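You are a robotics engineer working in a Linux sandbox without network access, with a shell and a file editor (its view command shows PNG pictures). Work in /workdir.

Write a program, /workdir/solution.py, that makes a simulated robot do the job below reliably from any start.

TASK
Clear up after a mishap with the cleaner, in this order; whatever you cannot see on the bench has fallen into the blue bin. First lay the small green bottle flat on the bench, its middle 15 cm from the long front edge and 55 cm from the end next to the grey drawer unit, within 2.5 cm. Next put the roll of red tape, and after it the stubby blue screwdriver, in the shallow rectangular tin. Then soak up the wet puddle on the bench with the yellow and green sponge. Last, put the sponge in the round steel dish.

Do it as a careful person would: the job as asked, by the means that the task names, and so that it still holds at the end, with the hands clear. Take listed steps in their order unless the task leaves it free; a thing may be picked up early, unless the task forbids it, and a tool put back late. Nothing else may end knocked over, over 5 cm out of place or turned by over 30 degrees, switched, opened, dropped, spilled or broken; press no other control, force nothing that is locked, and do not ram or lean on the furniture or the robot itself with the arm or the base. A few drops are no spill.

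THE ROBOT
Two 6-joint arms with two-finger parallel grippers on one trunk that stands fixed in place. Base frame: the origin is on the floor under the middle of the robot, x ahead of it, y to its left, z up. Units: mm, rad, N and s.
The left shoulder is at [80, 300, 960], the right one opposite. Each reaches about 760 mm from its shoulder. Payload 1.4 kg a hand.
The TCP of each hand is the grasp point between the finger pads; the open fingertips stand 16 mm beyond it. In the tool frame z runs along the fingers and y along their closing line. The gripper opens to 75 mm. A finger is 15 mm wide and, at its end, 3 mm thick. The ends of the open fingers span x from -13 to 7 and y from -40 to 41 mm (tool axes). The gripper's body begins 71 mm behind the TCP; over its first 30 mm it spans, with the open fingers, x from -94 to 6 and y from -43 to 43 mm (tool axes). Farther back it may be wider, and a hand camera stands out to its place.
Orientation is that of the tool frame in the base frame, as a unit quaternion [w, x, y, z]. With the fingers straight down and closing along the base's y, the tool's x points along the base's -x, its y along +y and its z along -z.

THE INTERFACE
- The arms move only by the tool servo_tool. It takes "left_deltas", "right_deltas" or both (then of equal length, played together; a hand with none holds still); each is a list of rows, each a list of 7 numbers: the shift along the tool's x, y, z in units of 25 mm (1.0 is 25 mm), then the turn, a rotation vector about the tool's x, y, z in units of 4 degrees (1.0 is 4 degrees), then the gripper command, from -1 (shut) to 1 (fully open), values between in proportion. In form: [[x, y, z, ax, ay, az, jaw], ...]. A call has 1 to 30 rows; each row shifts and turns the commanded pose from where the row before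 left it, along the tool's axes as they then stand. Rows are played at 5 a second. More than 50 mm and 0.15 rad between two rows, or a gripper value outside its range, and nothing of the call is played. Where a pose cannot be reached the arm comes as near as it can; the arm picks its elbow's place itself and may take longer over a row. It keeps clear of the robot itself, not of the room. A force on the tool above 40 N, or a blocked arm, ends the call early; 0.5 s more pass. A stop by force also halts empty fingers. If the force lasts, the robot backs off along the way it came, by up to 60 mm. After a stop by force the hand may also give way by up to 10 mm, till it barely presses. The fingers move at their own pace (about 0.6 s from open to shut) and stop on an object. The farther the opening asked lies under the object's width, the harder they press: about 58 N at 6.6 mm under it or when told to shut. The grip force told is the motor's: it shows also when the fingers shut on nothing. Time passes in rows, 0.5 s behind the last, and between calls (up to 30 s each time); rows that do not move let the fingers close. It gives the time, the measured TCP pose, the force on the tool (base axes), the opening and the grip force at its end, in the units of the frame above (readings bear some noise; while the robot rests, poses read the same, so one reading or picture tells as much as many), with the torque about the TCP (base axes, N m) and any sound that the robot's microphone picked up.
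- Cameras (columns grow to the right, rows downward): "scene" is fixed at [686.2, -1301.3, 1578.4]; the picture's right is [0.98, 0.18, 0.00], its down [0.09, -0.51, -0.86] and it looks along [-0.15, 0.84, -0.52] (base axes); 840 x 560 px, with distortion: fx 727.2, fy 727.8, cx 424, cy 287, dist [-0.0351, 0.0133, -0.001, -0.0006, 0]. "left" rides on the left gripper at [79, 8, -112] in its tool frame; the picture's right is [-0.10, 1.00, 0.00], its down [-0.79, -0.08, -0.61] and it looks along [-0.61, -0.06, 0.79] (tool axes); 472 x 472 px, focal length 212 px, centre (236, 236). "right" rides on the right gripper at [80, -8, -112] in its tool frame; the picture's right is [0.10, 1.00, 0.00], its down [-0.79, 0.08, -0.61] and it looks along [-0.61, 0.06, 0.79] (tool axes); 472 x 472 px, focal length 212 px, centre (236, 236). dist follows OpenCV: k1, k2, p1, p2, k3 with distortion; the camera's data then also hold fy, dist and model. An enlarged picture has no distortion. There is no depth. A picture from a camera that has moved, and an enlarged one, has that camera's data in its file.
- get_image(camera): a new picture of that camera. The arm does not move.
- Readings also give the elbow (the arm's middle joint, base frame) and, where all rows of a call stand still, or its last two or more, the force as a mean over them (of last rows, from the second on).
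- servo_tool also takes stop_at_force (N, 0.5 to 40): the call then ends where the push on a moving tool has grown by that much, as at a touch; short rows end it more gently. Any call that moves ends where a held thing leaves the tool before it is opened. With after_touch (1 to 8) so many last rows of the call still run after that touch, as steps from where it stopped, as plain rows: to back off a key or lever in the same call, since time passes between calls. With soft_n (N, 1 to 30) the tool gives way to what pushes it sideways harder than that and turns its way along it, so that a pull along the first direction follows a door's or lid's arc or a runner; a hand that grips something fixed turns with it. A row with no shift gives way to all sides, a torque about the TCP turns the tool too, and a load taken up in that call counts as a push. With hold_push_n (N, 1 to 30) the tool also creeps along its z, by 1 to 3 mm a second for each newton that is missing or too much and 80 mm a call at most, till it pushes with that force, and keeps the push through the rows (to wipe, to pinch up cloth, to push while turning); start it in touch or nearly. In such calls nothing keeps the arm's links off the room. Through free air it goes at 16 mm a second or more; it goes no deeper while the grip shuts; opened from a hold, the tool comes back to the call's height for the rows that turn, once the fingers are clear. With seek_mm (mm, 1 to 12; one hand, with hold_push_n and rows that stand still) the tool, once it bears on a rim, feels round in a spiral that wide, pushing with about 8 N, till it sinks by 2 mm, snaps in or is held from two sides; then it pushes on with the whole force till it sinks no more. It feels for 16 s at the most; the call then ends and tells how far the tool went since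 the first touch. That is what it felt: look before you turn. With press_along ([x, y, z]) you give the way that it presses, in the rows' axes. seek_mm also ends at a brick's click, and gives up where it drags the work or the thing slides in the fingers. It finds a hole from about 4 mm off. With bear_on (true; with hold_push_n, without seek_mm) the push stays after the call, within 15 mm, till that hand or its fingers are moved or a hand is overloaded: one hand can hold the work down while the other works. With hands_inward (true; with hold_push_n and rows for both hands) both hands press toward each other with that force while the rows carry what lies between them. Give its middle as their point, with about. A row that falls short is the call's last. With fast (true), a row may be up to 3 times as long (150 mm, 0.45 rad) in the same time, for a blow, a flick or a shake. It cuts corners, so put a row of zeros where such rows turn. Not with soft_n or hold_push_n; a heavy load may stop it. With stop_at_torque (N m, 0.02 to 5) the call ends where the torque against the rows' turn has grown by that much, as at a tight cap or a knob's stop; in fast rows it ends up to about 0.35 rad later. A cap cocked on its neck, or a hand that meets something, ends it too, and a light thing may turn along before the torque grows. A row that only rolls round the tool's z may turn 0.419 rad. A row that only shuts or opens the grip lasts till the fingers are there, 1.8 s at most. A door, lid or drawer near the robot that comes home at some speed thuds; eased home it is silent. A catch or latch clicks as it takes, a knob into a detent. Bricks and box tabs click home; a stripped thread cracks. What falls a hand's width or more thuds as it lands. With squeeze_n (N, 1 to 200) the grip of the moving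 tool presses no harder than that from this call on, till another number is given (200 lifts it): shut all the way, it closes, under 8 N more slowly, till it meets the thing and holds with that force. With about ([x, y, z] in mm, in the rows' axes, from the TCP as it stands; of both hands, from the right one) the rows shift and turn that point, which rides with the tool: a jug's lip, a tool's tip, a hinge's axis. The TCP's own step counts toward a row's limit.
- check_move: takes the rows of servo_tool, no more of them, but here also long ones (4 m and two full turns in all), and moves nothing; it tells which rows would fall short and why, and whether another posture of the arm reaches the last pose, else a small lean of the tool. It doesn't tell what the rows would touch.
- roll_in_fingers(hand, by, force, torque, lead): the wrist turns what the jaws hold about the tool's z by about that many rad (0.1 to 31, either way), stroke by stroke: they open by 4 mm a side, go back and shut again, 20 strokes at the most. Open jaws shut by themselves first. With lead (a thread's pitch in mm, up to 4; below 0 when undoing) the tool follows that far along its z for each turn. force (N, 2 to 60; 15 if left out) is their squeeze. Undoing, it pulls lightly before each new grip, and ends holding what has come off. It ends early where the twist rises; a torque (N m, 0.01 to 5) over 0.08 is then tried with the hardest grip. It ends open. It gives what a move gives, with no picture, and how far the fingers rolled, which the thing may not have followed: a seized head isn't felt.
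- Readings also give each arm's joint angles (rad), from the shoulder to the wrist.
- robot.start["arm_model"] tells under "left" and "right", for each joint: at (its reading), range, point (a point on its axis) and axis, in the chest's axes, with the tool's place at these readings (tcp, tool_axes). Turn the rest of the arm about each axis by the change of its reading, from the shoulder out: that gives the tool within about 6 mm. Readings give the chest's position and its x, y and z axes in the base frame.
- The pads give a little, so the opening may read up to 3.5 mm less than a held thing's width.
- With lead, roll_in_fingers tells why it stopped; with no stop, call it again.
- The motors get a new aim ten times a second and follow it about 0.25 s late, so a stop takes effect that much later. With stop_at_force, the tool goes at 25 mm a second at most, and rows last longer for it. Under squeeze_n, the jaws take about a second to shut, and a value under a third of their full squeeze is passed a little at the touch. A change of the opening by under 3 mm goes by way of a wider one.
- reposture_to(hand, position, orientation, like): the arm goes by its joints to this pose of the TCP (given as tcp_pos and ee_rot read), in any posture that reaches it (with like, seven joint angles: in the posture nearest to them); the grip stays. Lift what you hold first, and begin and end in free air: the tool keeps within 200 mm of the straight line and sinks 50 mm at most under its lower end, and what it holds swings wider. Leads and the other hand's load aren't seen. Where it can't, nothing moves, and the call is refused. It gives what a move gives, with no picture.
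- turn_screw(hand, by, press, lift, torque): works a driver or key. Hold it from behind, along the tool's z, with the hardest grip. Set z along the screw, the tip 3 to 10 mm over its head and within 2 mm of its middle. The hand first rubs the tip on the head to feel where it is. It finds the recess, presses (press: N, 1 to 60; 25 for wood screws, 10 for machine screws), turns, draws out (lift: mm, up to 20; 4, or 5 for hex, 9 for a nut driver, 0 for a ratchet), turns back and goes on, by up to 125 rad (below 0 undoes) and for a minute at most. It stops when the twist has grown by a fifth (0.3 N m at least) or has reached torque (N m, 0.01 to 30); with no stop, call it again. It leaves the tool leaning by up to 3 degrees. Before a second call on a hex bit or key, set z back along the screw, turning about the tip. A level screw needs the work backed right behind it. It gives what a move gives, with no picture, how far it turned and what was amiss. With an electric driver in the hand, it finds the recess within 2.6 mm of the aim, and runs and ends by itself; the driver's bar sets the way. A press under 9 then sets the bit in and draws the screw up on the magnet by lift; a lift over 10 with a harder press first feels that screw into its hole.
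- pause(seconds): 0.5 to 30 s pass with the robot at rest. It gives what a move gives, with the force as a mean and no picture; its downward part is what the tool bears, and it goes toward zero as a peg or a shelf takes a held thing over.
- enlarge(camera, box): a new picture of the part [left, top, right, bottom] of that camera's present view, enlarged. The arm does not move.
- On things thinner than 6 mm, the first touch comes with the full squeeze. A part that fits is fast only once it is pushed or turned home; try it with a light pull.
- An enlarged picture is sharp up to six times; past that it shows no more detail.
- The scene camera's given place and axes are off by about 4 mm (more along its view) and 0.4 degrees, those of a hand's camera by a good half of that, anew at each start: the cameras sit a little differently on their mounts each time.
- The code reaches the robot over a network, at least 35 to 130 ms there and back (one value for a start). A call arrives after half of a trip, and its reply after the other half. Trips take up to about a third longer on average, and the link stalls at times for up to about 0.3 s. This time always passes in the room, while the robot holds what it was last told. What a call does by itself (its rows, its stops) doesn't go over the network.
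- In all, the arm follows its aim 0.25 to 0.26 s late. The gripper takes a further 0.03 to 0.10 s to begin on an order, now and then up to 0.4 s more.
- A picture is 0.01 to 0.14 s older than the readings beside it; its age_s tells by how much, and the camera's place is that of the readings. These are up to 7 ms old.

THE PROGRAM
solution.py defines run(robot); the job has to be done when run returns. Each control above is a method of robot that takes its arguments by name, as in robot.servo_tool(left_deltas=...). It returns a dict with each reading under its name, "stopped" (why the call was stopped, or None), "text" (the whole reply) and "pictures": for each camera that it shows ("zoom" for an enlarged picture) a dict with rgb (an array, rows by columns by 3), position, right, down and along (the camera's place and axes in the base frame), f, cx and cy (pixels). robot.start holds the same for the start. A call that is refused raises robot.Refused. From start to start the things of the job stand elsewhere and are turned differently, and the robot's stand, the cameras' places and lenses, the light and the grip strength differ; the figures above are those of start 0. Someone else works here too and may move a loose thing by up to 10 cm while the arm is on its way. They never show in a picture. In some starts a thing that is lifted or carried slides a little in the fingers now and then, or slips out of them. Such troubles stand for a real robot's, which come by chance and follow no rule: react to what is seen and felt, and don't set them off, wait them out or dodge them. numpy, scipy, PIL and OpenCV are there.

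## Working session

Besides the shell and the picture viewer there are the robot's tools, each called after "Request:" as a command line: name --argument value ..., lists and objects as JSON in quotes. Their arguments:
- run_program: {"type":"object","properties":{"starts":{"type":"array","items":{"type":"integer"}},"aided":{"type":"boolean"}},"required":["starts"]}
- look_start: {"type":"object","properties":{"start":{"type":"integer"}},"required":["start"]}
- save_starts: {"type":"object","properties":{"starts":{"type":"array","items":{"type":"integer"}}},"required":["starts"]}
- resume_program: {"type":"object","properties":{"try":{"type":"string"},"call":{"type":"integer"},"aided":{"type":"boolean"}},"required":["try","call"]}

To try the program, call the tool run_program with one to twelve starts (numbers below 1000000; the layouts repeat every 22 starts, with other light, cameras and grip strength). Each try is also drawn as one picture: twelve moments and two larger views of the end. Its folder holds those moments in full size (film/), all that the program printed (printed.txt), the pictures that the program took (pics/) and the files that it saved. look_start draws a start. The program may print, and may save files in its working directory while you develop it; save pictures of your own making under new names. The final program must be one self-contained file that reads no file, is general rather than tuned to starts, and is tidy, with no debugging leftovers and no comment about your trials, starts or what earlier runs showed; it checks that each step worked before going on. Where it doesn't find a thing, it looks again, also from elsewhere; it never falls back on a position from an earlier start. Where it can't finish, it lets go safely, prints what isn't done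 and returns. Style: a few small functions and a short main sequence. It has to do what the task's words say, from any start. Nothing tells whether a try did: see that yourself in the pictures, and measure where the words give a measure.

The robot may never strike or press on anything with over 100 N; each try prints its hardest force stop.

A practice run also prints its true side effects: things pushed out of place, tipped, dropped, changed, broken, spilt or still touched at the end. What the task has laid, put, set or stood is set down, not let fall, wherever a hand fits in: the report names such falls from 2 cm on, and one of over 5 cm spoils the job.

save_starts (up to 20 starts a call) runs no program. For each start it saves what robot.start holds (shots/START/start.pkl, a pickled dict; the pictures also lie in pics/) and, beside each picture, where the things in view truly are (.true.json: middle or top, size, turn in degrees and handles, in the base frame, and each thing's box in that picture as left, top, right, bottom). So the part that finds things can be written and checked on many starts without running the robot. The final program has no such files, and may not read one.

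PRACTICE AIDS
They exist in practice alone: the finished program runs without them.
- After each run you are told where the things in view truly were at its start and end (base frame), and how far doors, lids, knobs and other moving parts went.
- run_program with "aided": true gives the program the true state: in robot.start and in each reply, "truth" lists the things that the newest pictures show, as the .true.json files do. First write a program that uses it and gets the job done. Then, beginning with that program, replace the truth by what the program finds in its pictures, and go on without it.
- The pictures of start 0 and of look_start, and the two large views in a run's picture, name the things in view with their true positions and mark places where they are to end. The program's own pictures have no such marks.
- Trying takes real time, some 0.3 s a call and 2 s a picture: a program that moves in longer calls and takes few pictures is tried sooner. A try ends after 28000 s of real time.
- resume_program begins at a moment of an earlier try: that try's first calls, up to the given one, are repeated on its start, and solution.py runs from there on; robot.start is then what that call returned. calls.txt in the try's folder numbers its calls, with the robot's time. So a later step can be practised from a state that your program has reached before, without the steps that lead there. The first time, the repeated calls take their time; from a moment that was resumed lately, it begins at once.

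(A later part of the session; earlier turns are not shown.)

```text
truly, at the end (base frame, mm): cleaner bottle middle [434.0, -229.0, 786.0], turned -166.0 degrees; wide bench top top [550.0, -120.0, 760.0], turned -90.0 degrees; insulating tape middle [491.0, -168.0, 773.0], turned -90.0 degrees; cleaner tin middle [480.0, -546.0, 776.0], turned -68.0 degrees; stubby screwdriver middle [410.0, -140.0, 780.0], turned -90.0 degrees; sponge middle [596.0, 52.0, 776.0]; screw dish middle [496.0, 314.0, 781.0], turned -58.0 degrees; bottle cap middle [421.0, -179.0, 786.0], turned -166.0 degrees; steel bin middle [470.0, -180.0, 802.0], turned -90.0 degrees; core offcut middle [464.0, -90.0, 767.0], turned 109.0 degrees; core offcut middle [524.0, -96.0, 767.0], turned -71.0 degrees; core offcut middle [525.0, -261.0, 767.0], turned 8.0 degrees; pliers middle [704.0, -228.0, 768.0], turned -15.0 degrees; scrap scale middle [740.0, 465.0, 769.0], turned -90.0 degrees; thumb screw middle [692.0, 50.0, 849.0], turned -90.0 degrees; choke core middle [656.0, -347.0, 778.0], turned -125.0 degrees
truly, parts that move: supply rocker switch turns from -11 (shut) to 11 (open) degrees: -11 at the start, -11 to -11 on the way, -11 at the end; scrap scale tare button slides from 0 (shut) to 2 (open) mm: -0 at the start, -0 to -0 on the way, -0 at the end; supply fan wheel turns from 0 (shut) to 360 (open) degrees: 0 at the start, 0 to 0 on the way, 0 at the end
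.9  53.2 896.3] err [-3.4  6.6 -7.1  1.8  3.9  1.1] [50, 26, 17]
move 19 [596.8  50.1 843.1] [-25.  -11.6 -24.6] [ 0.8 -1.9  3.1] F [-2.2  1.2  1.6] T [-0.1  0.7  0. ] o 75.0 0.1 None
settle 6 25 [592.8  52.6 835.5] [-25.1 -10.5 -23.1] [-3.2  0.6 -4.5] F [-3.3  1.4 -2.2] T [-0.5 -0.3 -0.2] o 75.0 0.2 None
  look left [593.   55.4 836. ] err [-3.2  9.4 -6.6  1.9  3.7  1.5] [50, 50, 32, 13]
up 27 [598.8  49.1 915.1] [-24.7 -13.9 -29.3] [ 2.8 -2.9  5.1] F [11.  -4.7  1.1] T [ 0.6  0.6 -0.4] o 75.0 0.0 None
over 28 [402.2 123.6 914.2] [-27.3   0.6   1.3] [1.2 1.6 4.2] F [ 6.7 -3.9  1.5] T [ 0.2  0.2 -0.3] o 75.0 0.1 None
  look left [406.9 122.7 924.5] err [1.5 8.5 3.7 2.6 2.8 1.4] [50, 50, 50, 25]
over 30 [496.2 314.4 936.7] [ 1.8  0.  -1. ] [ 0.2  0.4 -3.3] F [-11.2  -0.5  -3.5] T [ 0.5 -0.8 -0.7] o 75.0 0.0 None
  look left [494.4 306.1 936.7] err [-0.3  0.2  3.7  0.5  3.6  1.1] [50, 50, 50, 50]
over 32 [472.5 483.8 941.5] [23.5  1.9 -2.3] [6.5 3.8 1.5] F [-12.2  -6.1  -4.7] T [ 0.9 -2.1 -0.2] o 75.0 0.1 None
  look left [474.2 477.2 939.2] err [ 1.4 -6.4  1.4 -1.3  3.   1.2] [50, 50, 50, 33]
over 34 [ 480.4 -546.1  941.5] [-30.7  -6.1 -11.6] [ 0.4 -0.1  1.5] F [-11.5   6.3  -3.7] T [-0.1 -0.9  0.2] o 75.1 0.1 None
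  look right [ 479.4 -547.3  940.3] err [-0.9  3.2 -0.9  2.5  1.3  2. ] [50, 50]
over 36 [ 450.1 -176.9  940.8] [16.9  0.4  1. ] [0.1 3.1 0.8] F [-11.3  -4.   -3.8] T [-0.5 -0.9  0.7] o 75.1 0.1 None
  look right [ 451.6 -184.7  943.9] err [ 0.6 -4.6  2.2  0.5  2.3  1.7] [50, 50, 50, 16]
over 38 [ 434.9 -133.1  913.7] [-74.7   0.4   1.2] [-0.1 -2.1  3.7] F [-2.8 -1.3 -1.6] T [-0.7 -0.7  0. ] o 75.1 0.1 None
  look right [ 433.8 -130.8  911.9] err [-0.5 -2.3  0.4  0.3  2.1  1.7] [40, 33, 50]
move 40 [ 435.4 -131.   868.4] [-75.7  -0.4   0.2] [ 0.4  0.  -1.6] F [-0.5 -0.9  1.9] T [0.4 0.9 0.7] o 75.1 0.0 None
settle 1 41 [ 435.6 -132.   868.6] [-75.8   0.1  -0. ] [ 0.6 -1.  -1.4] F [ 8.7  2.2 -0.5] T [0.1 0.5 0.5] o 75.1 0.0 None
  look right [ 434.5 -131.7  868. ] err [-1.6 -2.  -0.2  0.4  2.2  1.9] [50, 27, 21]
move 43 [ 434.5 -128.9  842.3] [-75.5  -0.1  -0.1] [-0.5  2.1  2.3] F [1.6 0.5 1.3] T [0.3 0.7 0.2] o 75.1 0.0 None
settle 1 44 [ 434.6 -131.2  839.8] [-75.6  -0.2   0. ] [-0.4 -0.2 -0.2] F [-0.1  0.6  1.1] T [-0.6  0.1  0. ] o 75.1 0.1 None
  look right [ 434.3 -130.4  840.2] err [-1.9 -1.2  0.2  0.5  2.   2. ] [50, 50]
up 46 [ 436.6 -132.3  909.4] [-76.    0.1   0.1] [ 1.6 -1.3 -0.6] F [-0.7  0.9 -2.1] T [-0.1 -0.6  0.1] o 75.1 0.0 None

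start 12: the program ran to its end; ended at 63 s after 43 calls; force stops 0; side effects: none; picture: runs/008_start12/film.png
truly, at the start (base frame, mm): cleaner bottle middle [484.0, -229.0, 786.0], turned -166.0 degrees; insulating tape middle [541.0, -168.0, 773.0], turned -90.0 degrees; cleaner tin middle [528.0, -557.0, 776.0], turned -101.0 degrees; stubby screwdriver middle [460.0, -140.0, 780.0], turned -90.0 degrees; sponge middle [629.0, 56.0, 776.0]; screw dish middle [505.0, 322.0, 781.0], turned -115.0 degrees; bottle cap middle [471.0, -179.0, 786.0], turned -166.0 degrees; steel bin middle [520.0, -180.0, 802.0], turned -90.0 degrees; core offcut middle [575.0, -261.0, 767.0], turned 8.0 degrees; core offcut middle [514.0, -90.0, 767.0], turned 109.0 degrees; choke core middle [706.0, -347.0, 778.0], turned -125.0 degrees; copper coil middle [702.0, -360.0, 778.0], turned -125.0 degrees; copper coil middle [716.0, -339.0, 778.0], turned -125.0 degrees; dust brush middle [700.0, 230.0, 768.0], turned -86.0 degrees; steel yoke middle [731.0, -365.0, 778.0], turned -125.0 degrees; copper coil middle [715.0, -429.0, 778.0], turned -70.0 degrees
truly, at the end (base frame, mm): cleaner bottle middle [484.0, -229.0, 786.0], turned -166.0 degrees; wide bench top top [600.0, -120.0, 760.0], turned -90.0 degrees; insulating tape middle [541.0, -168.0, 773.0], turned -90.0 degrees; cleaner tin middle [528.0, -557.0, 776.0], turned -101.0 degrees; stubby screwdriver middle [460.0, -140.0, 780.0], turned -90.0 degrees; sponge middle [629.0, 56.0, 776.0]; screw dish middle [505.0, 322.0, 781.0], turned -115.0 degrees; bottle cap middle [471.0, -179.0, 786.0], turned -166.0 degrees; steel bin middle [520.0, -180.0, 802.0], turned -90.0 degrees;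 core offcut middle [514.0, -90.0, 767.0], turned 109.0 degrees; core offcut middle [574.0, -96.0, 767.0], turned -71.0 degrees; core offcut middle [575.0, -261.0, 767.0], turned 8.0 degrees; pliers middle [754.0, -228.0, 768.0], turned -15.0 degrees; thumb screw middle [742.0, 50.0, 849.0], turned -90.0 degrees; choke core middle [706.0, -347.0, 778.0], turned -125.0 degrees; copper coil middle [716.0, -339.0, 778.0], turned -125.0 degrees
truly, parts that move: scrap scale tare button slides from 0 (shut) to 2 (open) mm: -0 at the start, -0 to -0 on the way, -0 at the end; supply rocker switch turns from -11 (shut) to 11 (open) degrees: -11 at the start, -11 to -11 on the way, -11 at the end; supply fan wheel turns from 0 (shut) to 360 (open) degrees: 0 at the start, 0 to 0 on the way, 0 at the end
 o 74.9 0.2 None
  look left [620.   60.5 889.5] err [-6.6 -3.5 11.  -0.8 -5.5 -1.4] [50, 31, 26]
move 19 [627.8  55.4 840.7] [-23.3 -16.2 -37.9] [-1.2 -0.6  0.7] F [-2.7  1.5  1.1] T [0.6 1.1 0.1] o 74.9 0.2 None
settle 2 21 [629.   55.1 839.7] [-23.5 -16.5 -38.5] [ 0.  -0.9 -0.3] F [-3.7  1.4 -1.9] T [-0.2 -0.7  0.3] o 74.9 0.0 None
  look left [629.   56.4 840.2] err [-6.6 -2.2 11.5 -0.8 -5.4 -1.2] [47, 50, 18]
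up 23 [630.7  54.7 912.5] [-23.1 -18.5 -42.7] [ 1.7 -1.3  2.5] F [-3.7  1.7 -2.9] T [-0.5 -1.3 -0.7] o 74.9 0.0 None
over 24 [451.2 125.4 910.8] [-24.6  -1.3  -4.6] [0.2 3.4 0.8] F [12.4 -5.5  1.6] T [0.4 0.2 0.2] o 74.9 0.0 None
  look left [459.8 122.6 897.2] err [ 2.  -5.  -2.1 -2.  -5.1 -1.5] [50, 49, 36, 50]
over 26 [503.8 322.6 940.8] [ 3.4  0.4 -9.9] [-1.2  0.6  0.8] F [3.5 1.4 3.1] T [-0.5  0.6 -0.6] o 74.9 0.0 None
  look left [500.6 327.7 941.4] err [-1.2  0.1 -1.5 -0.  -5.6 -1.7] [50, 50, 50, 50]
over 28 [475.3 480.2 941.6] [ 23.5   4.9 -10.2] [0.3 0.2 1.6] F [-2.5 -1.2  0. ] T [-0.2  0.2  0.1] o 74.9 0.0 None
  look left [471.8 484.  939.9] err [-4.7  3.9 -3.2  1.5 -5.  -1.6] [50, 50, 50, 50]
over 30 [ 528.2 -555.3  944.1] [-28.3 -11.2 -21.4] [0.2 1.7 4.1] F [ 6.6 -4.1  2.9] T [0.9 1.2 0.3] o 74.8 0.0 None
  look right [ 527.8 -558.4  940.2] err [-1.2  1.  -6.1  0.7  2.7  0.3] [50, 50]
over 32 [ 502.5 -177.3  940.9] [14.8  2.1 -5.3] [2.5 2.7 0.9] F [-13.6  -3.5  -4.9] T [-0.5 -0.6  0.2] o 74.8 0.0 None
  look right [ 503.8 -182.   943.8] err [ 0.1 -3.7 -3.2 -1.9  2.   0.5] [50, 50, 25]
over 34 [ 482.7 -130.7  910.1] [-76.9  -0.1   1.5] [-2.3  0.3  0.1] F [5.9 1.5 1.2] T [-0.2  0.4  0.3] o 74.8 0.1 None
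  look right [ 483.  -130.5  907.5] err [ 0.4 -3.5 -5.8 -2.2  1.3  0.5] [25, 15, 50]
move 36 [ 485.8 -132.5  872.6] [-78.6   0.   -0.1] [ 0.8 -1.5  2.6] F [4.6 2.  1.2] T [-0.6  0.8  0.4] o 74.8 0.0 None
settle 2 38 [ 485.4 -132.2  868.6] [-78.4  -0.1   0.3] [ 0.4 -1.2 -1.4] F [ 4.   0.9 -0.9] T [ 0.2  0.1 -0.3] o 74.8 0.0 None
  look right [ 484.8 -131.1  868.9] err [-0.2 -2.4 -5.5 -2.1  1.4  0.7] [50, 22]
move 40 [ 487.9 -129.2  843.3] [-78.4  -0.   -0.3] [2.9 1.8 3.3] F [2.9 1.7 1.4] T [0.1 0.9 0. ] o 74.8 0.1 None
settle 1 41 [ 484.  -132.   838.7] [-78.2   0.1   0.3] [-1.  -1.  -1.3] F [2.4 2.  1.5] T [-1.1  0.5 -0.9] o 74.8 0.1 None
  look right [ 484.  -132.1  839.5] err [-0.2 -2.5 -4.7 -2.1  1.5  0.7] [50, 50]
up 43 [ 485.8 -130.4  909.4] [-78.4   0.1  -0.4] [ 0.8  0.6 -0.6] F [-2.9 -1.4 -2.4] T [ 0.3 -0.4  0.1] o 74.8 0.1 None

start 17: the program ran to its end; ended at 61 s after 46 calls; force stops 0; side effects: none; picture: runs/008_start17/film.png
truly, at the start (base frame, mm): cleaner bottle middle [484.0, -229.0, 786.0], turned -166.0 degrees; wide bench top top [600.0, -120.0, 760.0], turned -90.0 degrees; insulating tape middle [541.0, -168.0, 773.0], turned -90.0 degrees; cleaner tin middle [439.0, -505.0, 776.0], turned -131.0 degrees; stubby screwdriver middle [460.0, -140.0, 780.0], turned -90.0 degrees; sponge middle [564.0, 123.0, 776.0]; screw dish middle [482.0, 284.0, 781.0], turned 156.0 degrees; bottle cap middle [471.0, -179.0, 786.0], turned -166.0 degrees; steel bin middle [520.0, -180.0, 802.0], turned -90.0 degrees; core offcut middle [575.0, -261.0, 767.0], turned 8.0 degrees; core offcut middle [514.0, -90.0, 767.0], turned 109.0 degrees; core offcut middle [574.0, -96.0, 767.0], turned -71.0 degrees; choke core middle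 [706.0, -347.0, 778.0], turned -125.0 degrees; copper coil middle [702.0, -360.0, 778.0], turned -125.0 degrees; dust brush middle [700.0, 230.0, 768.0], turned -86.0 degrees; copper coil middle [716.0, -339.0, 778.0], turned -125.0 degrees
truly, at the end (base frame, mm): cleaner bottle middle [484.0, -229.0, 786.0], turned -166.0 degrees; wide bench top top [600.0, -120.0, 760.0], turned -90.0 degrees; insulating tape middle [541.0, -168.0, 773.0], turned -90.0 degrees; cleaner tin middle [439.0, -505.0, 776.0], turned -131.0 degrees; stubby screwdriver middle [460.0, -140.0, 780.0], turned -90.0 degrees; sponge middle [564.0, 123.0, 776.0]; screw dish middle [482.0, 284.0, 781.0], turned 156.0 degrees; bottle cap middle [471.0, -179.0, 786.0], turned -166.0 degrees; steel bin middle [520.0, -180.0, 802.0], turned -90.0 degrees; core offcut middle [514.0, -90.0, 767.0], turned 109.0 degrees; core offcut middle [574.0, -96.0, 767.0], turned -71.0 degrees; core offcut middle [575.0, -261.0, 767.0], turned 8.0 degrees; pliers middle [754.0, -228.0, 768.0], turned -15.0 degrees; thumb screw middle [742.0, 50.0, 849.0], turned -90.0 degrees; choke core middle [706.0, -347.0, 778.0], turned -125.0 degrees; copper coil middle [716.0, -339.0, 778.0], turned -125.0 degrees
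truly, parts that move: scrap scale tare button slides from 0 (shut) to 2 (open) mm: -0 at the start, -0 to -0 on the way, -0 at the end; supply rocker switch turns from -11 (shut) to 11 (open) degrees: -11 at the start, -11 to -11 on the way, -11 at the end; supply fan wheel turns from 0 (shut) to 360 (open) degrees: 0 at the start, 0 to 0 on the way, 0 at the end
63.4 122.9 899.2] err [-2.2 -3.6  1.3  0.4 -2.1 -0. ] [50, 50, 50, 50]
move 18 [564.2 124.4 840.1] [-19.4  -5.8 -17.4] [0.2 1.4 0.1] F [-13.4   3.3  -1. ] T [ 0.  -0.9  0.3] o 75.1 0.1 None
settle 6 24 [566.  124.4 838.6] [-19.3  -5.9 -17.4] [ 2.   1.4 -1.4] F [-5.1  1.2 -1.5] T [-0.3 -0.5  0.3] o 75.1 0.1 None
  look left [566.1 123.7 839.4] err [-2.1 -4.3  2.1  0.3 -2.2 -0.2] [50, 50, 50, 50]
up 26 [564.3 121.7 909.5] [-19.3  -7.8 -21.8] [ 0.3 -1.3 -0.5] F [-2.6  1.  -3.2] T [-0.2 -0.7 -0.2] o 75.1 0.1 None
over 27 [451.5 122.7 911.5] [-24.4  -0.3  -0.8] [0.5 0.7 1.5] F [11.3 -4.3  1.9] T [0.  0.5 0.3] o 75.1 0.1 None
  look left [454.4 125.7 908.5] err [ 0.8 -1.3 -0.9  0.3 -2.5 -0.2] [50, 50, 50, 50]
over 29 [480.6 284.  940.7] [-1.7  0.4 -3.6] [-1.4  0.   0.7] F [6.1 0.  1.1] T [-0.4  1.  -0.6] o 75.1 0.0 None
  look left [480.7 283.8 941.2] err [ 0.9 -1.5 -0.4  0.8 -2.2 -0.5] [50, 50, 50, 50]
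over 31 [454.  479.  940.5] [24.3  1.7 -4.7] [ 2.  -1.   0.5] F [-3.1 -2.  -0.5] T [ 0.5 -0.1  0.1] o 75.1 0.1 None
  look left [453.8 481.3 939.7] err [ 0.7  0.8 -1.2  1.6 -1.8 -0.4] [50, 50, 50, 50]
over 33 [ 440.2 -505.4  942. ] [-28.5  -1.4  -2.8] [ 1.2 -0.4  2. ] F [-11.2   5.4  -3.2] T [ 0.  -0.7  0.6] o 74.9 0.1 None
  look right [ 440.4 -506.6  942.2] err [-1.6  1.2 -0.4  0.7  0.9  2.2] [50, 50]
over 35 [ 500.8 -178.9  942.2] [15.   2.6 -6.2] [0.8 1.1 2.2] F [-4.6 -1.6 -1.4] T [ 0.8 -0.5  0.2] o 74.9 0.0 None
  look right [ 502.8 -181.   941.9] err [ 0.4 -0.9 -0.7 -0.8  0.9  2.2] [50, 50, 50, 50]
over 37 [ 485.2 -131.7  909.1] [-77.   -0.7   1. ] [ 0.2 -0.7 -0.9] F [7.8 1.1 0.9] T [-0.6  0.2  0.1] o 74.9 0.0 None
  look right [ 482.1 -133.2  908.3] err [-2.7 -2.4 -1.5 -0.9  1.   2.2] [35, 22, 16, 29]
move 39 [ 483.8 -131.   870.7] [-78.3  -0.    0.1] [-1.2 -0.   0.7] F [2.3 1.2 2.2] T [-0.7  0.2  0.4] o 74.9 0.1 None
settle 2 41 [ 483.8 -130.2  869.5] [-78.2   0.    0.7] [-1.2  0.8 -0.5] F [2.3 1.  0.8] T [-0.2  0.1 -0.3] o 74.9 0.1 None
  look right [ 484.1 -130.7  869.6] err [-2.4 -2.9 -1.4 -0.7  1.   2.1] [50, 27]
move 43 [ 487.8 -131.6  842.9] [-78.4   0.1  -0.1] [ 2.8 -0.6  2.9] F [-4.6 -0.9  1.5] T [-0.3  0.4 -0.7] o 74.9 0.1 None
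settle 1 44 [ 484.3 -131.2  838.2] [-78.3  -0.3   0.2] [-0.7 -0.2 -1.8] F [ 4.4  0.6 -0.9] T [0.4 0.3 0.7] o 74.9 0.1 None
  look right [ 483.7 -131.2  837.8] err [-3.  -2.9 -1.8 -0.5  0.9  2.2] [50, 50]
up 46 [ 485.3 -131.4  908.7] [-78.7   0.4  -0.7] [ 0.3 -0.4 -1.3] F [ 0.2 -0.2 -0.5] T [ 0.  -0.7 -0.4] o 74.9 0.1 None

start 20: the program ran to its end; ended at 64 s after 48 calls; force stops 0; side effects: none; picture: runs/008_start20/film.png
truly, at the start (base frame, mm): cleaner bottle middle [434.0, -179.0, 786.0], turned -166.0 degrees; wide bench top top [550.0, -70.0, 760.0], turned -90.0 degrees; insulating tape middle [491.0, -118.0, 773.0], turned -90.0 degrees; cleaner tin middle [408.0, -447.0, 776.0], turned -29.0 degrees; stubby screwdriver middle [410.0, -90.0, 780.0], turned -90.0 degrees; sponge middle [588.0, 97.0, 776.0]; screw dish middle [517.0, 444.0, 781.0], turned -7.0 degrees; core offcut middle [525.0, -211.0, 767.0], turned 8.0 degrees; bottle cap middle [421.0, -129.0, 786.0], turned -166.0 degrees; steel bin middle [470.0, -130.0, 802.0], turned -90.0 degrees; copper coil middle [652.0, -310.0, 778.0], turned -125.0 degrees; choke core middle [656.0, -297.0, 778.0], turned -125.0 degrees; dust brush middle [650.0, 280.0, 768.0], turned -86.0 degrees; copper coil middle [666.0, -289.0, 778.0], turned -125.0 degrees; core offcut middle [464.0, -40.0, 767.0], turned 109.0 degrees; copper coil middle [665.0, -379.0, 778.0], turned -70.0 degrees
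truly, at the end (base frame, mm): cleaner bottle middle [434.0, -179.0, 786.0], turned -166.0 degrees; wide bench top top [550.0, -70.0, 760.0], turned -90.0 degrees; insulating tape middle [491.0, -118.0, 773.0], turned -90.0 degrees; cleaner tin middle [408.0, -447.0, 776.0], turned -29.0 degrees; stubby screwdriver middle [410.0, -90.0, 780.0], turned -90.0 degrees; sponge middle [588.0, 97.0, 776.0]; screw dish middle [517.0, 444.0, 781.0], turned -7.0 degrees; bottle cap middle [421.0, -129.0, 786.0], turned -166.0 degrees; steel bin middle [470.0, -130.0, 802.0], turned -90.0 degrees; core offcut middle [464.0, -40.0, 767.0], turned 109.0 degrees; core offcut middle [524.0, -46.0, 767.0], turned -71.0 degrees; core offcut middle [525.0, -211.0, 767.0], turned 8.0 degrees; scrap scale tare button middle [654.0, 460.0, 779.0], slid to -0.0 (shut 0.0, open 2.0); scrap scale middle [740.0, 515.0, 769.0], turned -90.0 degrees; pliers middle [704.0, -178.0, 768.0], turned -15.0 degrees; thumb screw middle [692.0, 100.0, 849.0], turned -90.0 degrees
truly, parts that move: scrap scale tare button slides from 0 (shut) to 2 (open) mm: -0 at the start, -0 to -0 on the way, -0 at the end; supply rocker switch turns from -11 (shut) to 11 (open) degrees: -11 at the start, -11 to -11 on the way, -11 at the end; supply fan wheel turns from 0 (shut) to 360 (open) degrees: 0 at the start, 0 to 0 on the way, 0 at the end
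587.4  99.7 897.4] err [ -2.7  12.1 -10.7   1.2   4.4  -0.8] [50, 50, 50]
move 23 [587.8  97.5 839.9] [-21.1  -7.6 -19.8] [-0.2  0.5 -0.1] F [-6.3  2.1 -0.6] T [ 0.5  0.3 -0.2] o 74.8 0.0 None
settle 1 24 [587.6  96.9 838.1] [-21.2  -7.6 -19.2] [-0.4 -0.1 -1.9] F [-13.2   5.6  -0.2] T [ 0.2 -1.  -0.1] o 74.8 0.1 None
  look left [587.5  97.7 840.6] err [-2.8 12.9 -8.2  1.2  4.3 -0.7] [50, 50, 50, 50]
up 26 [587.6  97.5 908.2] [-20.8  -9.1 -24.2] [-0.4  0.5 -1.8] F [-3.5  1.5 -1.4] T [-0.5 -0.1 -0.7] o 74.8 0.0 None
over 27 [403.5 171.3 914.4] [-20.7   0.1   0.9] [ 2.5 -0.7  4.4] F [ 7.1 -3.5  1.1] T [-0.7 -0.3  0.1] o 74.8 0.0 None
  look left [405.3 165.3 923.6] err [-1.   6.9  1.   0.7  3.9 -0.3] [50, 50, 50, 30]
over 29 [517.7 444.8 939.3] [17.5  2.9 -8.5] [ 0.7  0.8 -0.7] F [-12.   -4.3  -4.5] T [ 0.6 -0.7 -0.5] o 74.8 0.1 None
  look left [515.6 434.9 936.9] err [-3.1 -3.  -1.4 -2.3  3.5 -0.7] [50, 50, 50, 50]
over 31 [489.9 531.4 945.8] [ 28.    5.3 -10.4] [2.9 1.4 5.8] F [-0.7 -0.8  0.2] T [-0.2 -0.7  0.4] o 74.8 0.0 None
  look left [492.  527.2 945.8] err [-1.  -7.2 -1.4 -3.1  2.8 -0.8] [50, 50, 50, 50]
over 33 [ 411.5 -445.6  941.1] [-22.8   0.3  -0.3] [3.5 1.4 1.1] F [-1.4 -0.2  1.7] T [-0.5  0.  -0.1] o 75.1 0.1 None
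  look right [ 413.  -448.4  941.9] err [-0.3 -2.4 -0.5 -1.2  1.   0.7] [50, 50, 50]
over 35 [ 449.3 -130.8  938.6] [23.5  0.8 -1. ] [-0.7 -0.8 -1.4] F [-11.8  -6.   -4.5] T [ 0.2 -0.7 -0.2] o 75.1 0.0 None
  look right [ 452.9 -131.5  938.9] err [ 3.3 -3.1 -0.2 -1.8 -0.3  0.7] [50, 50, 50, 47]
over 37 [434.3 -79.8 910.8] [-68.8   0.2   0.9] [-0.7  1.2  0.8] F [4.  1.8 0.8] T [-0.2  0.2  0.5] o 75.1 0.0 None
  look right [431.6 -82.4 907.8] err [ 0.6 -5.7 -3.2 -2.   0.   0.9] [29, 25, 50, 50]
move 39 [436.4 -81.  870.3] [-69.4  -0.3   0.1] [ 1.4 -0.   0.3] F [4.  1.3 0.9] T [0.1 0.6 0.7] o 75.1 0.1 None
settle 1 40 [434.5 -81.1 870.1] [-70.    0.1   0.1] [-0.5 -0.1  0.1] F [7.3 4.1 0.1] T [-0.5  0.   0.6] o 75.1 0.2 None
  look right [434.6 -80.  869.2] err [ 0.7 -4.6 -4.1 -2.1  0.   0.9] [50, 13, 36]
move 42 [435.8 -81.6 842.3] [-69.7  -0.1   0.1] [ 0.8 -0.6  2.3] F [-0.3 -0.5  1. ] T [-0.2  0.6 -0.4] o 75.1 0.1 None
settle 4 46 [434.2 -80.7 840.5] [-69.6   0.1   0. ] [-0.8  0.3  0.5] F [5.1 2.6 0.1] T [-0.5  0.2  0. ] o 75.1 0.1 None
  look right [434.  -80.7 841.3] err [ 0.5 -4.6 -3.3 -2.   0.   1. ] [50, 50, 12]
up 48 [435.1 -80.9 907.6] [-69.7   0.1  -0. ] [ 0.1  0.1 -2.4] F [-1.8 -1.7 -2.2] T [ 0.1 -0.6  0.5] o 75.1 0.0 None

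start 27: the program ran to its end; ended at 67 s after 51 calls; force stops 0; side effects: none; picture: runs/008_start27/film.png
truly, at the start (base frame, mm): cleaner bottle middle [484.0, -229.0, 786.0], turned -166.0 degrees; insulating tape middle [541.0, -168.0, 773.0], turned -90.0 degrees; cleaner tin middle [465.0, -489.0, 776.0], turned -113.0 degrees; stubby screwdriver middle [460.0, -140.0, 780.0], turned -90.0 degrees; sponge middle [570.0, 119.0, 776.0]; screw dish middle [492.0, 338.0, 781.0], turned 87.0 degrees; bottle cap middle [471.0, -179.0, 786.0], turned -166.0 degrees; steel bin middle [520.0, -180.0, 802.0], turned -90.0 degrees; core offcut middle [575.0, -261.0, 767.0], turned 8.0 degrees; core offcut middle [514.0, -90.0, 767.0], turned 109.0 degrees; core offcut middle [574.0, -96.0, 767.0], turned -71.0 degrees; choke core middle [706.0, -347.0, 778.0], turned -125.0 degrees; copper coil middle [702.0, -360.0, 778.0], turned -125.0 degrees; dust brush middle [700.0, 230.0, 768.0], turned -86.0 degrees; copper coil middle [716.0, -339.0, 778.0], turned -125.0 degrees; scrap scale tare button middle [704.0, 410.0, 779.0], slid to -0.0 (shut 0.0, open 2.0)
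truly, at the end (base frame, mm): cleaner bottle middle [484.0, -229.0, 786.0], turned -166.0 degrees; wide bench top top [600.0, -120.0, 760.0], turned -90.0 degrees; insulating tape middle [541.0, -168.0, 773.0], turned -90.0 degrees; cleaner tin middle [465.0, -489.0, 776.0], turned -113.0 degrees; stubby screwdriver middle [460.0, -140.0, 780.0], turned -90.0 degrees; sponge middle [570.0, 119.0, 776.0]; screw dish middle [492.0, 338.0, 781.0], turned 87.0 degrees; bottle cap middle [471.0, -179.0, 786.0], turned -166.0 degrees; steel bin middle [520.0, -180.0, 802.0], turned -90.0 degrees; core offcut middle [514.0, -90.0, 767.0], turned 109.0 degrees; core offcut middle [574.0, -96.0, 767.0], turned -71.0 degrees; core offcut middle [575.0, -261.0, 767.0], turned 8.0 degrees; scrap scale tare button middle [704.0, 410.0, 779.0], slid to -0.0 (shut 0.0, open 2.0); pliers middle [754.0, -228.0, 768.0], turned -15.0 degrees; thumb screw middle [742.0, 50.0, 849.0], turned -90.0 degrees; choke core middle [706.0, -347.0, 778.0], turned -125.0 degrees
truly, parts that move: scrap scale tare button slides from 0 (shut) to 2 (open) mm: -0 at the start, -0 to -0 on the way, -0 at the end; supply rocker switch turns from -11 (shut) to 11 (open) degrees: -11 at the start, -11 to -11 on the way, -11 at the end; supply fan wheel turns from 0 (shut) to 360 (open) degrees: 0 at the start, 0 to 0 on the way, 0 at the end
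] err [ 1.7  8.1 -4.8  1.3  2.3 -0.6] [50, 50, 50, 46]
move 23 [564.9 118.4 832.8] [-19.5  -4.9 -13.8] [-5.1 -0.6 -7.2] F [-13.    6.3  -1.2] T [-0.2  0.1 -0.3] o 75.0 0.0 None
settle 6 29 [569.6 117.8 846.9] [-19.8  -5.6 -14.9] [-0.4 -1.2  6.9] F [ 4.7 -0.9 -1. ] T [ 0.3  0.1 -0.4] o 75.0 0.1 None
  look left [569.6 118.6 846.7] err [ 1.7  8.9 -5.   1.3  2.5 -0.5] [50, 50, 50, 50]
up 31 [573.1 118.3 911.2] [-19.2  -6.7 -20.4] [ 3.1 -0.7  1.2] F [14.4 -5.1  2.1] T [0.  0.7 0.4] o 75.0 0.0 None
over 32 [448.8 122.9 909.2] [-24.5   0.1   0.8] [-2.2  0.9 -0.8] F [10.9 -5.2  2.2] T [0.5 0.  0.2] o 75.0 0.1 None
  look left [449.5 122.1 912.8] err [ 2.4  8.1 -1.4  1.3  2.1 -0.4] [50, 50, 50, 50]
over 34 [493.3 338.2 939.7] [ 4.9  0.3 -1.5] [ 1.3  0.2 -0.3] F [-1.5 -0.4 -0.3] T [ 0.4 -0.4 -0.1] o 75.0 0.0 None
  look left [491.  333.4 941.5] err [ 0.1  3.3  0.4 -0.5  2.2 -0.4] [50, 50, 50, 50]
over 36 [464.4 482.4 940.9] [23.9  1.  -1.4] [2.4 2.4 0.9] F [-7.6 -3.2 -3.8] T [ 0.4 -0.9  0.5] o 75.0 0.0 None
  look left [464.3 479.5 939.9] err [-0.   0.4 -0.6 -1.7  1.7 -0.5] [50, 50, 50, 50]
over 38 [ 475.9 -492.4  938.1] [-25.2  -0.8  -2.6] [10.9 -3.4 -1.9] F [-12.4   6.   -5.5] T [-2.  -2.5 -0.7] o 74.9 0.1 None
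  look right [ 469.  -492.2  927.7] err [-8.  10.  -7.4  1.9  8.1  1.2] [50, 50]
over 40 [ 542.  -159.8  951.1] [ 14.3   5.1 -11.3] [42.  20.2 11.1] F [-17.7  -4.6 -10.5] T [  4.5 -14.7   0.8] o 74.9 0.0 None
  look right [ 532.5 -186.6  936.2] err [-17.5 -16.8 -22.3  -3.8   9.    1.2] [50, 50]
over 42 [ 441.5 -145.4  913.6] [-77.   -3.3  11.6] [-43.5 -14.4   3.6] F [ 2.   0.  -0.6] T [ 0.7 -2.4  0.3] o 74.9 0.0 None
  look right [ 453.1 -141.8  923. ] err [ -5.9 -13.2 -12.9  -0.9   3.8   0.9] [14]
move 44 [ 476.  -134.   870.4] [-78.5  -0.7   2.4] [-9.  -3.   0.4] F [-6.3 -2.7  0.2] T [0.7 0.4 0.3] o 74.9 0.0 None
settle 2 46 [ 485.3 -130.1  871.1] [-78.3   0.1  -0.3] [0.3 0.9 1.1] F [ 3.6  1.  -1. ] T [-0.3  0.2  0.1] o 74.9 0.1 None
  look right [ 484.5 -130.6  873. ] err [ -6.7 -13.7 -11.   -0.7   3.5   2.3] [50, 39]
move 48 [ 486.  -130.3  839.3] [-78.   0.  -0.] [ 1.   0.7 -0.7] F [ 1.2 -0.1  1.9] T [0.2 0.9 0.5] o 74.9 0.1 None
settle 1 49 [ 486.1 -131.5  838.6] [-78.9  -0.2  -0.1] [ 1.1 -0.5 -1.4] F [4.9 1.  0. ] T [0.2 0.5 0.5] o 74.9 0.2 None
  look right [ 487.  -128.9  838.1] err [ -5.8 -11.1 -11.5  -0.4   3.8   1.9] [50, 50]
up 51 [ 484.5 -132.9  910.7] [-78.2   0.3  -0.3] [-0.5 -1.9  0.7] F [ 7.5  2.6 -0.3] T [ 0.2  0.2 -0.1] o 74.9 0.0 None

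start 33: the program ran to its end; ended at 73 s after 54 calls; force stops 0; side effects: none; picture: runs/008_start33/film.png
truly, at the start (base frame, mm): cleaner bottle middle [534.0, -229.0, 786.0], turned -166.0 degrees; insulating tape middle [591.0, -168.0, 773.0], turned -90.0 degrees; cleaner tin middle [500.0, -438.0, 776.0], turned -141.0 degrees; stubby screwdriver middle [510.0, -140.0, 780.0], turned -90.0 degrees; sponge middle [688.0, 33.0, 776.0]; screw dish middle [581.0, 340.0, 781.0], turned -171.0 degrees; bottle cap middle [521.0, -179.0, 786.0], turned -166.0 degrees; steel bin middle [570.0, -180.0, 802.0], turned -90.0 degrees; core offcut middle [625.0, -261.0, 767.0], turned 8.0 degrees; core offcut middle [564.0, -90.0, 767.0], turned 109.0 degrees; core offcut middle [624.0, -96.0, 767.0], turned -71.0 degrees; choke core middle [756.0, -347.0, 778.0], turned -125.0 degrees; copper coil middle [752.0, -360.0, 778.0], turned -125.0 degrees; dust brush middle [750.0, 230.0, 768.0], turned -86.0 degrees; copper coil middle [766.0, -339.0, 778.0], turned -125.0 degrees; scrap scale tare button middle [754.0, 410.0, 779.0], slid to -0.0 (shut 0.0, open 2.0)
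truly, at the end (base frame, mm): cleaner bottle middle [534.0, -229.0, 786.0], turned -166.0 degrees; wide bench top top [650.0, -120.0, 760.0], turned -90.0 degrees; insulating tape middle [591.0, -168.0, 773.0], turned -90.0 degrees; cleaner tin middle [500.0, -438.0, 776.0], turned -141.0 degrees; stubby screwdriver middle [510.0, -140.0, 780.0], turned -90.0 degrees; sponge middle [688.0, 33.0, 776.0]; screw dish middle [581.0, 340.0, 781.0], turned -171.0 degrees; bottle cap middle [521.0, -179.0, 786.0], turned -166.0 degrees; steel bin middle [570.0, -180.0, 802.0], turned -90.0 degrees; core offcut middle [564.0, -90.0, 767.0], turned 109.0 degrees; core offcut middle [624.0, -96.0, 767.0], turned -71.0 degrees; core offcut middle [625.0, -261.0, 767.0], turned 8.0 degrees; scrap scale tare button middle [754.0, 410.0, 779.0], slid to -0.0 (shut 0.0, open 2.0); pliers middle [804.0, -228.0, 768.0], turned -15.0 degrees; thumb screw middle [792.0, 50.0, 849.0], turned -90.0 degrees; scrap scale middle [840.0, 465.0, 769.0], turned -90.0 degrees
truly, parts that move: scrap scale tare button slides from 0 (shut) to 2 (open) mm: -0 at the start, -0 to -0 on the way, -0 at the end; supply rocker switch turns from -11 (shut) to 11 (open) degrees: -11 at the start, -11 to -11 on the way, -11 at the end; supply fan wheel turns from 0 (shut) to 360 (open) degrees: 0 at the start, 0 to 0 on the way, 0 at the end
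5 885.8] err [ 8.7  7.6 -7.1  2.8  2.7 -0. ] [50]
move 23 [686.3  31.1 840.2] [-23.2 -18.4 -43.3] [-1.7 -1.9  0.2] F [ 3.8 -1.9  1.6] T [0.6 0.8 0.3] o 74.9 0.2 None
settle 4 27 [687.4  32.9 839.3] [-23.  -18.4 -43.4] [-0.6 -0.1 -0.7] F [ 7.1 -2.7 -0.2] T [ 0.2  0.4 -0.4] o 74.9 0.0 None
  look left [688.2  37.1 836.1] err [  9.5  11.8 -10.3   2.6   3.   -0.1] [23, 50]
up 29 [688.5  33.9 903.4] [-23.  -20.2 -46.5] [ 0.5  0.9 -6.6] F [-1.   2.3 -3.6] T [-0.3 -0.9 -0.2] o 74.9 0.0 None
over 30 [503.6 121.7 911.8] [-22.   -2.5  -6. ] [ 2.6 -0.3  1.8] F [13.4 -6.3  2.5] T [-0.7 -0.4  0.6] o 74.9 0.0 None
  look left [489.  122.5 916.8] err [-5.1 12.6 -5.3  0.7  0.9 -0.6] [50, 22, 50, 12]
over 32 [583.3 339.9 943.8] [  4.4   2.2 -22.8] [ 2.3 -0.1  3.8] F [-12.3  -0.4  -4.2] T [ 0.7 -0.7 -0.3] o 74.9 0.0 None
  look left [582.8 330.  945.2] err [-5.6  2.7 -3.9  0.3  2.7 -0.3] [50, 50, 50, 42]
over 34 [552.  480.3 939.9] [ 19.8   7.1 -19.3] [ 1.   0.3 -0.1] F [-12.8  -5.4  -3.7] T [ 0.4 -1.   0.4] o 74.9 0.1 None
  look left [553.7 473.1 939.3] err [-3.9 -4.5 -4.5 -0.7  2.8  0. ] [50, 50, 50, 50]
over 36 [ 503.4 -436.8  942.2] [-17.1  -1.7  -6.6] [3.4 1.2 2.2] F [-13.7   3.4  -5.7] T [-0.2 -0.9 -0.6] o 75.1 0.2 None
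  look right [ 502.5 -440.   943.3] err [-1.3  1.4  0.1  0.2  2.8  1.5] [50, 50, 35]
over 38 [ 553.6 -179.3  942.1] [ 13.5   4.  -14.9] [3.6 0.7 2.1] F [-11.8  -2.6  -3.3] T [ 0.7 -0.5  0.2] o 75.1 0.1 None
  look right [ 551.4 -185.8  939.7] err [-3.5 -5.1 -2.3 -1.8  2.   1.5] [50, 50, 16]
over 40 [ 534.2 -132.4  908.9] [-79.4   0.7  -0.9] [-0.8 -1.4 -1.1] F [6.9 1.4 0.6] T [-0.4 -0.4  0.1] o 75.1 0.0 None
  look right [ 540.4 -139.4  920.2] err [  2.7 -12.1   9.   -0.3   1.5   0.6] [28, 46]
move 42 [ 535.8 -131.7  873.7] [-80.6   0.4  -1. ] [ 0.8 -0.7  3.7] F [8.1 2.8 0.9] T [0.4 0.9 0.5] o 75.1 0.0 None
settle 6 48 [ 536.9 -131.6  869.9] [-80.7   0.6  -1.5] [ 1.9 -0.6 -0.1] F [9.9 3.  1.1] T [-0.9  0.5  0.8] o 75.1 0.1 None
  look right [ 537.8 -127.4  869.2] err [ 3.6 -7.9  8.3 -0.4  1.7  1. ] [50, 23, 47]
move 50 [ 532.2 -131.4  836.7] [-80.2  -0.   -0.4] [-2.8 -0.4 -3.3] F [-3.9 -0.9 -0.8] T [ 0.7 -0.4  0.2] o 75.1 0.0 None
settle 2 52 [ 534.4 -129.7  839.5] [-80.4   0.5  -1.2] [-0.6  1.3 -0.5] F [ 7.7  2.3 -2.3] T [-0.7  0.1 -0.1] o 75.1 0.1 None
  look right [ 536.1 -130.5  836.9] err [ 5.3 -8.7  5.7 -0.7  1.9  0.8] [50, 50]
up 54 [ 536.  -132.6  910.8] [-80.7   0.9  -2.2] [ 1.  -1.6  0.8] F [-3.1 -1.3 -3. ] T [-0.4 -0.7 -0.2] o 75.1 0.1 None

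start 36: the program ran to its end; ended at 62 s after 47 calls; force stops 0; side effects: none; picture: runs/008_start36/film.png
truly, at the start (base frame, mm): cleaner bottle middle [534.0, -229.0, 786.0], turned -166.0 degrees; insulating tape middle [591.0, -168.0, 773.0], turned -90.0 degrees; cleaner tin middle [515.0, -372.0, 776.0], turned 171.0 degrees; stubby screwdriver middle [510.0, -140.0, 780.0], turned -90.0 degrees; sponge middle [642.0, 110.0, 776.0]; screw dish middle [586.0, 382.0, 781.0], turned 98.0 degrees; bottle cap middle [521.0, -179.0, 786.0], turned -166.0 degrees; steel bin middle [570.0, -180.0, 802.0], turned -90.0 degrees; core offcut middle [625.0, -261.0, 767.0], turned 8.0 degrees; core offcut middle [564.0, -90.0, 767.0], turned 109.0 degrees; core offcut middle [624.0, -96.0, 767.0], turned -71.0 degrees; copper coil middle [752.0, -360.0, 778.0], turned -125.0 degrees; dust brush middle [750.0, 230.0, 768.0], turned -86.0 degrees; copper coil middle [766.0, -339.0, 778.0], turned -125.0 degrees; scrap scale tare button middle [754.0, 410.0, 779.0], slid to -0.0 (shut 0.0, open 2.0); steel yoke middle [781.0, -365.0, 778.0], turned -125.0 degrees
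truly, at the end (base frame, mm): cleaner bottle middle [534.0, -229.0, 786.0], turned -166.0 degrees; wide bench top top [650.0, -120.0, 760.0], turned -90.0 degrees; insulating tape middle [591.0, -168.0, 773.0], turned -90.0 degrees; cleaner tin middle [515.0, -372.0, 776.0], turned 171.0 degrees; stubby screwdriver middle [510.0, -140.0, 780.0], turned -90.0 degrees; sponge middle [642.0, 110.0, 776.0]; screw dish middle [586.0, 382.0, 781.0], turned 98.0 degrees; bottle cap middle [521.0, -179.0, 786.0], turned -166.0 degrees; steel bin middle [570.0, -180.0, 802.0], turned -90.0 degrees; core offcut middle [564.0, -90.0, 767.0], turned 109.0 degrees; core offcut middle [624.0, -96.0, 767.0], turned -71.0 degrees; core offcut middle [625.0, -261.0, 767.0], turned 8.0 degrees; scrap scale tare button middle [754.0, 410.0, 779.0], slid to -0.0 (shut 0.0, open 2.0); pliers middle [804.0, -228.0, 768.0], turned -15.0 degrees; thumb screw middle [792.0, 50.0, 849.0], turned -90.0 degrees; scrap scale middle [840.0, 465.0, 769.0], turned -90.0 degrees
truly, parts that move: scrap scale tare button slides from 0 (shut) to 2 (open) mm: -0 at the start, -0 to -0 on the way, -0 at the end; supply rocker switch turns from -11 (shut) to 11 (open) degrees: -11 at the start, -11 to -11 on the way, -11 at the end; supply fan wheel turns from 0 (shut) to 360 (open) degrees: 0 at the start, 0 to 0 on the way, 0 at the end
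 err [-1.   3.6 -9.2  0.3  3.3  0. ] [50, 37, 40, 30]
move 19 [641.5 109.1 844. ] [-17.9  -9.8 -30.9] [-0.5 -0.9  4. ] F [-13.3   5.   -1.6] T [ 0.  -0.7 -0.5] o 75.1 0.1 None
settle 2 21 [640.8 109.1 839.9] [-18.2 -10.1 -30.3] [-1.2 -0.9 -0.1] F [-1.4  0.5  0.9] T [-0.1  0.3 -0.4] o 75.1 0.0 None
  look left [641.4 111.9 842.1] err [-0.4  6.4 -7.   0.4  3.2  0.4] [50, 50, 50, 50]
up 23 [641.  112.1 903.3] [-18.1 -10.7 -33.9] [-1.   2.1 -6.7] F [-7.8  2.8 -3.1] T [-0.5 -1.2 -0.4] o 75.1 0.0 None
over 24 [501.8 121.3 910.1] [-21.9  -3.1  -6.8] [ 0.8 -0.7  0.1] F [-3.7  1.6 -1.4] T [-0.5 -0.7 -0.2] o 75.1 0.1 None
  look left [501.5 121.7 914.9] err [-0.7  6.8 -2.2  0.7  2.9  0.9] [50, 50, 50, 50]
over 26 [591.  380.3 940.7] [  8.7   3.4 -21.4] [ 5.  -1.7  0.7] F [-11.5  -2.8  -3.5] T [ 1.  -0.8  0. ] o 75.1 0.1 None
  look left [589.9 373.4 938.1] err [-1.8 -0.1 -4.8 -1.4  3.1  0.4] [50, 50, 50, 50]
over 28 [555.1 481.  942.8] [ 20.    6.7 -18.7] [-0.9  1.   2.8] F [4.2 2.5 0.6] T [-0.6  0.4  0. ] o 75.1 0.0 None
  look left [556.5 479.3 942.8] err [-0.4 -1.8 -4.8 -2.3  2.8  0.5] [50, 50, 50, 50]
over 30 [ 516.3 -372.9  937.8] [-9.4 -0.7 -5.3] [ 1.3 -0.9 -2.2] F [-13.    3.1  -4.4] T [-0.6 -0.3 -0.4] o 74.9 0.0 None
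  look right [ 514.1 -378.1  939.5] err [-1.6  0.5  1.  -0.5  3.9 -0.6] [50, 50, 50]
over 32 [ 551.3 -178.9  946. ] [ 14.    3.6 -14.3] [1.3 1.1 6. ] F [ 1.5 -0.2  1.2] T [ 0.9  0.8 -0.2] o 74.9 0.1 None
  look right [ 549.8 -185.4  942.2] err [-3.1 -6.  -2.8 -2.1  3.3 -0.9] [50, 50, 50, 50]
over 34 [ 531.7 -133.7  906.2] [-79.4   0.1   0.1] [-3.3 -2.7 -3.8] F [8.4 1.8 0.7] T [0.2 0.3 0.3] o 74.9 0.1 None
  look right [ 533.1 -134.   904.6] err [-1.7 -6.3 -4.4 -2.3  3.  -0.5] [24, 25]
move 36 [ 535.7 -129.7  869.2] [-80.1   0.1   0. ] [ 0.7  1.3 -0.8] F [13.4  2.8  0.6] T [-0.6  0.3  0.5] o 74.9 0.1 None
settle 6 42 [ 534.9 -128.9  868.3] [-80.2   0.1  -0.3] [-0.1  2.1 -1.7] F [-1.1 -1.6  0.8] T [ 0.   0.  -0.1] o 74.9 0.1 None
  look right [ 536.  -128.7  868.8] err [-0.6 -6.1 -3.9 -2.2  2.8 -0.6] [50, 13]
move 44 [ 533.9 -132.4  839.1] [-80.4  -0.    0.1] [-1.1 -1.4 -0.9] F [4.  1.7 0.9] T [ 0.2  0.7 -0.2] o 74.9 0.0 None
settle 1 45 [ 535.4 -130.1  840.3] [-80.7   0.2  -0.6] [0.4 0.9 0.3] F [12.7  2.7 -0.7] T [ 0.1  0.9 -0.5] o 74.9 0.0 None
  look right [ 535.6 -129.3  839.9] err [-0.4 -5.3 -4.3 -2.4  3.1 -0.5] [50, 50]
up 47 [ 537.9 -130.1  922.5] [-80.4   0.9  -2.6] [ 2.9  0.9 12.5] F [-11.2  -2.   -2.6] T [ 0.  -0.5  0.2] o 74.9 0.1 None

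start 35: the program ran to its end; ended at 60 s after 41 calls; force stops 0; side effects: none; picture: runs/008_start35/film.png
truly, at the start (base frame, mm): cleaner bottle middle [434.0, -229.0, 786.0], turned -166.0 degrees; wide bench top top [550.0, -120.0, 760.0], turned -90.0 degrees; insulating tape middle [491.0, -168.0, 773.0], turned -90.0 degrees; cleaner tin middle [423.0, -523.0, 776.0], turned 92.0 degrees; stubby screwdriver middle [410.0, -140.0, 780.0], turned -90.0 degrees; sponge middle [584.0, 48.0, 776.0]; screw dish middle [412.0, 316.0, 781.0], turned 148.0 degrees; bottle cap middle [421.0, -179.0, 786.0], turned -166.0 degrees; steel bin middle [470.0, -180.0, 802.0], turned -90.0 degrees; core offcut middle [525.0, -261.0, 767.0], turned 8.0 degrees; core offcut middle [464.0, -90.0, 767.0], turned 109.0 degrees; core offcut middle [524.0, -96.0, 767.0], turned -71.0 degrees; choke core middle [656.0, -347.0, 778.0], turned -125.0 degrees; copper coil middle [652.0, -360.0, 778.0], turned -125.0 degrees; dust brush middle [650.0, 230.0, 768.0], turned -86.0 degrees; copper coil middle [666.0, -339.0, 778.0], turned -125.0 degrees
truly, at the end (base frame, mm): cleaner bottle middle [434.0, -229.0, 786.0], turned -166.0 degrees; wide bench top top [550.0, -120.0, 760.0], turned -90.0 degrees; insulating tape middle [491.0, -168.0, 773.0], turned -90.0 degrees; cleaner tin middle [423.0, -523.0, 776.0], turned 92.0 degrees; stubby screwdriver middle [410.0, -140.0, 780.0], turned -90.0 degrees; sponge middle [584.0, 48.0, 776.0]; screw dish middle [412.0, 316.0, 781.0], turned 148.0 degrees; bottle cap middle [421.0, -179.0, 786.0], turned -166.0 degrees; steel bin middle [470.0, -180.0, 802.0], turned -90.0 degrees; core offcut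 middle [464.0, -90.0, 767.0], turned 109.0 degrees; core offcut middle [524.0, -96.0, 767.0], turned -71.0 degrees; core offcut middle [525.0, -261.0, 767.0], turned 8.0 degrees; pliers middle [704.0, -228.0, 768.0], turned -15.0 degrees; thumb screw middle [692.0, 50.0, 849.0], turned -90.0 degrees; scrap scale tare button middle [654.0, 410.0, 779.0], slid to -0.0 (shut 0.0, open 2.0); copper coil middle [666.0, -339.0, 778.0], turned -125.0 degrees
truly, parts that move: scrap scale tare button slides from 0 (shut) to 2 (open) mm: -0 at the start, -0 to -0 on the way, -0 at the end; supply rocker switch turns from -11 (shut) to 11 (open) degrees: -11 at the start, -11 to -11 on the way, -11 at the end
one
  look left [584.5  49.7 898.9] err [-0.5  1.7 -2.9  1.   2.  -0.1] [50, 45, 45]
move 19 [587.1  46.  846.6] [-25.5 -11.2 -23.7] [ 3.1 -2.   6.6] F [-12.1   5.6  -0.8] T [ 0.1  0.2 -0.3] o 75.1 0.1 None
settle 1 20 [585.3  48.5 841. ] [-25.7 -11.  -23. ] [1.3 0.5 1. ] F [ 3.8 -3.2  0.6] T [ 0.  -0.2  0.2] o 75.1 0.0 None
  look left [585.5  50.3 841.6] err [-0.3  3.5 -2.3  0.9  1.7  0.1] [50, 50, 42]
up 22 [583.1  48.2 904.4] [-25.7 -13.2 -26.7] [-0.9  0.2 -5.6] F [-5.5  3.4 -4.1] T [-0.5 -1.  -0.1] o 75.1 0.0 None
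over 23 [401.5 122.6 913.3] [-27.4   0.3   0.7] [0.5 0.6 3.3] F [ 8.9 -3.7  0.4] T [ 0.3  0.2 -0.3] o 75.1 0.1 None
  look left [402.8 121.1 916.8] err [1.  2.  1.2 0.8 1.4 0.4] [50, 50, 30, 50]
over 25 [413.4 314.7 941.9] [ 2.6 -0.  -0.1] [ 1.4 -1.3  1.9] F [ 5.9 -0.4 -0.4] T [0.7 0.9 0.4] o 75.1 0.2 None
  look left [412.4 310.7 943. ] err [-0.  -2.   2.3 -0.5  1.5  0.1] [50, 50, 50, 50]
over 27 [380.5 481.8 937. ] [29.1  0.3  0.5] [-1.5  1.8 -3. ] F [-2.  -1.3 -0.8] T [ 0.   0.3 -0.4] o 75.1 0.1 None
  look left [381.8 479.9 935.8] err [ 1.3 -3.9  1.1 -1.7  0.8  0. ] [50, 50, 50, 50]
over 29 [ 423.2 -521.5  942.7] [-31.7  -2.7  -4.6] [0.2 1.5 2.7] F [-10.8   5.7  -4.2] T [ 0.2 -0.3  0. ] o 75.1 0.1 None
  look right [ 422.4 -522.4  940.6] err [-1.6 -4.3 -2.8 -1.3 -2.1 -0.4] [50, 50]
over 31 [ 450.9 -178.8  943.5] [17.3  1.2 -1.5] [0.9 1.2 3.5] F [-10.2  -3.8  -3.3] T [-0.3 -0.6  0. ] o 75.1 0.2 None
  look right [ 452.9 -172.3  942.8] err [ 0.4  2.2 -3.5  0.3 -3.3 -0.3] [50, 50, 48]
over 33 [ 436.8 -133.4  910.6] [-74.9  -0.    0.6] [ 1.8 -2.4  0.6] F [ 3.1 -0.4 -0.7] T [0.4 0.2 1. ] o 75.1 0.0 None
  look right [ 437.1 -136.1  912.3] err [ 0.7 -0.5 -1.8  0.5 -2.8 -0.2] [27, 19, 50]
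move 35 [ 436.7 -130.2  869.9] [-75.9   0.    0.3] [ 1.7  0.8 -0.1] F [ 0.  -1.6  2.3] T [0.2 0.3 0.2] o 75.1 0.2 None
settle 1 36 [ 433.8 -131.8  869.6] [-75.5   0.   -0.3] [-1.2 -0.8 -0.4] F [7.5 2.2 0.4] T [-0.2  0.1 -0.7] o 75.1 0.0 None
  look right [ 433.5 -131.2  870.2] err [ 0.4  0.1 -1.2  0.6 -2.8 -0.2] [50, 15, 21]
move 38 [ 435.3 -131.2  840.4] [-76.2  -0.4   0.2] [ 0.3 -0.2  0.4] F [1.6 1.  1.9] T [-0.1  0.3  0.6] o 75.1 0.0 None
settle 1 39 [ 436.3 -131.5  840.6] [-75.7   0.1  -0.2] [ 1.3 -0.5  0.6] F [1.9 1.7 0.2] T [ 0.   0.1 -0.3] o 75.1 0.2 None
  look right [ 435.6 -130.1  840. ] err [-0.3  1.5 -1.8  0.8 -3.1  0. ] [50, 50]
up 41 [ 435.  -131.4  909. ] [-75.9   0.3  -0.1] [ 0.  -0.4 -1. ] F [-1.6  0.1 -2.2] T [-0.2 -0.5  0.2] o 75.1 0.0 None
```

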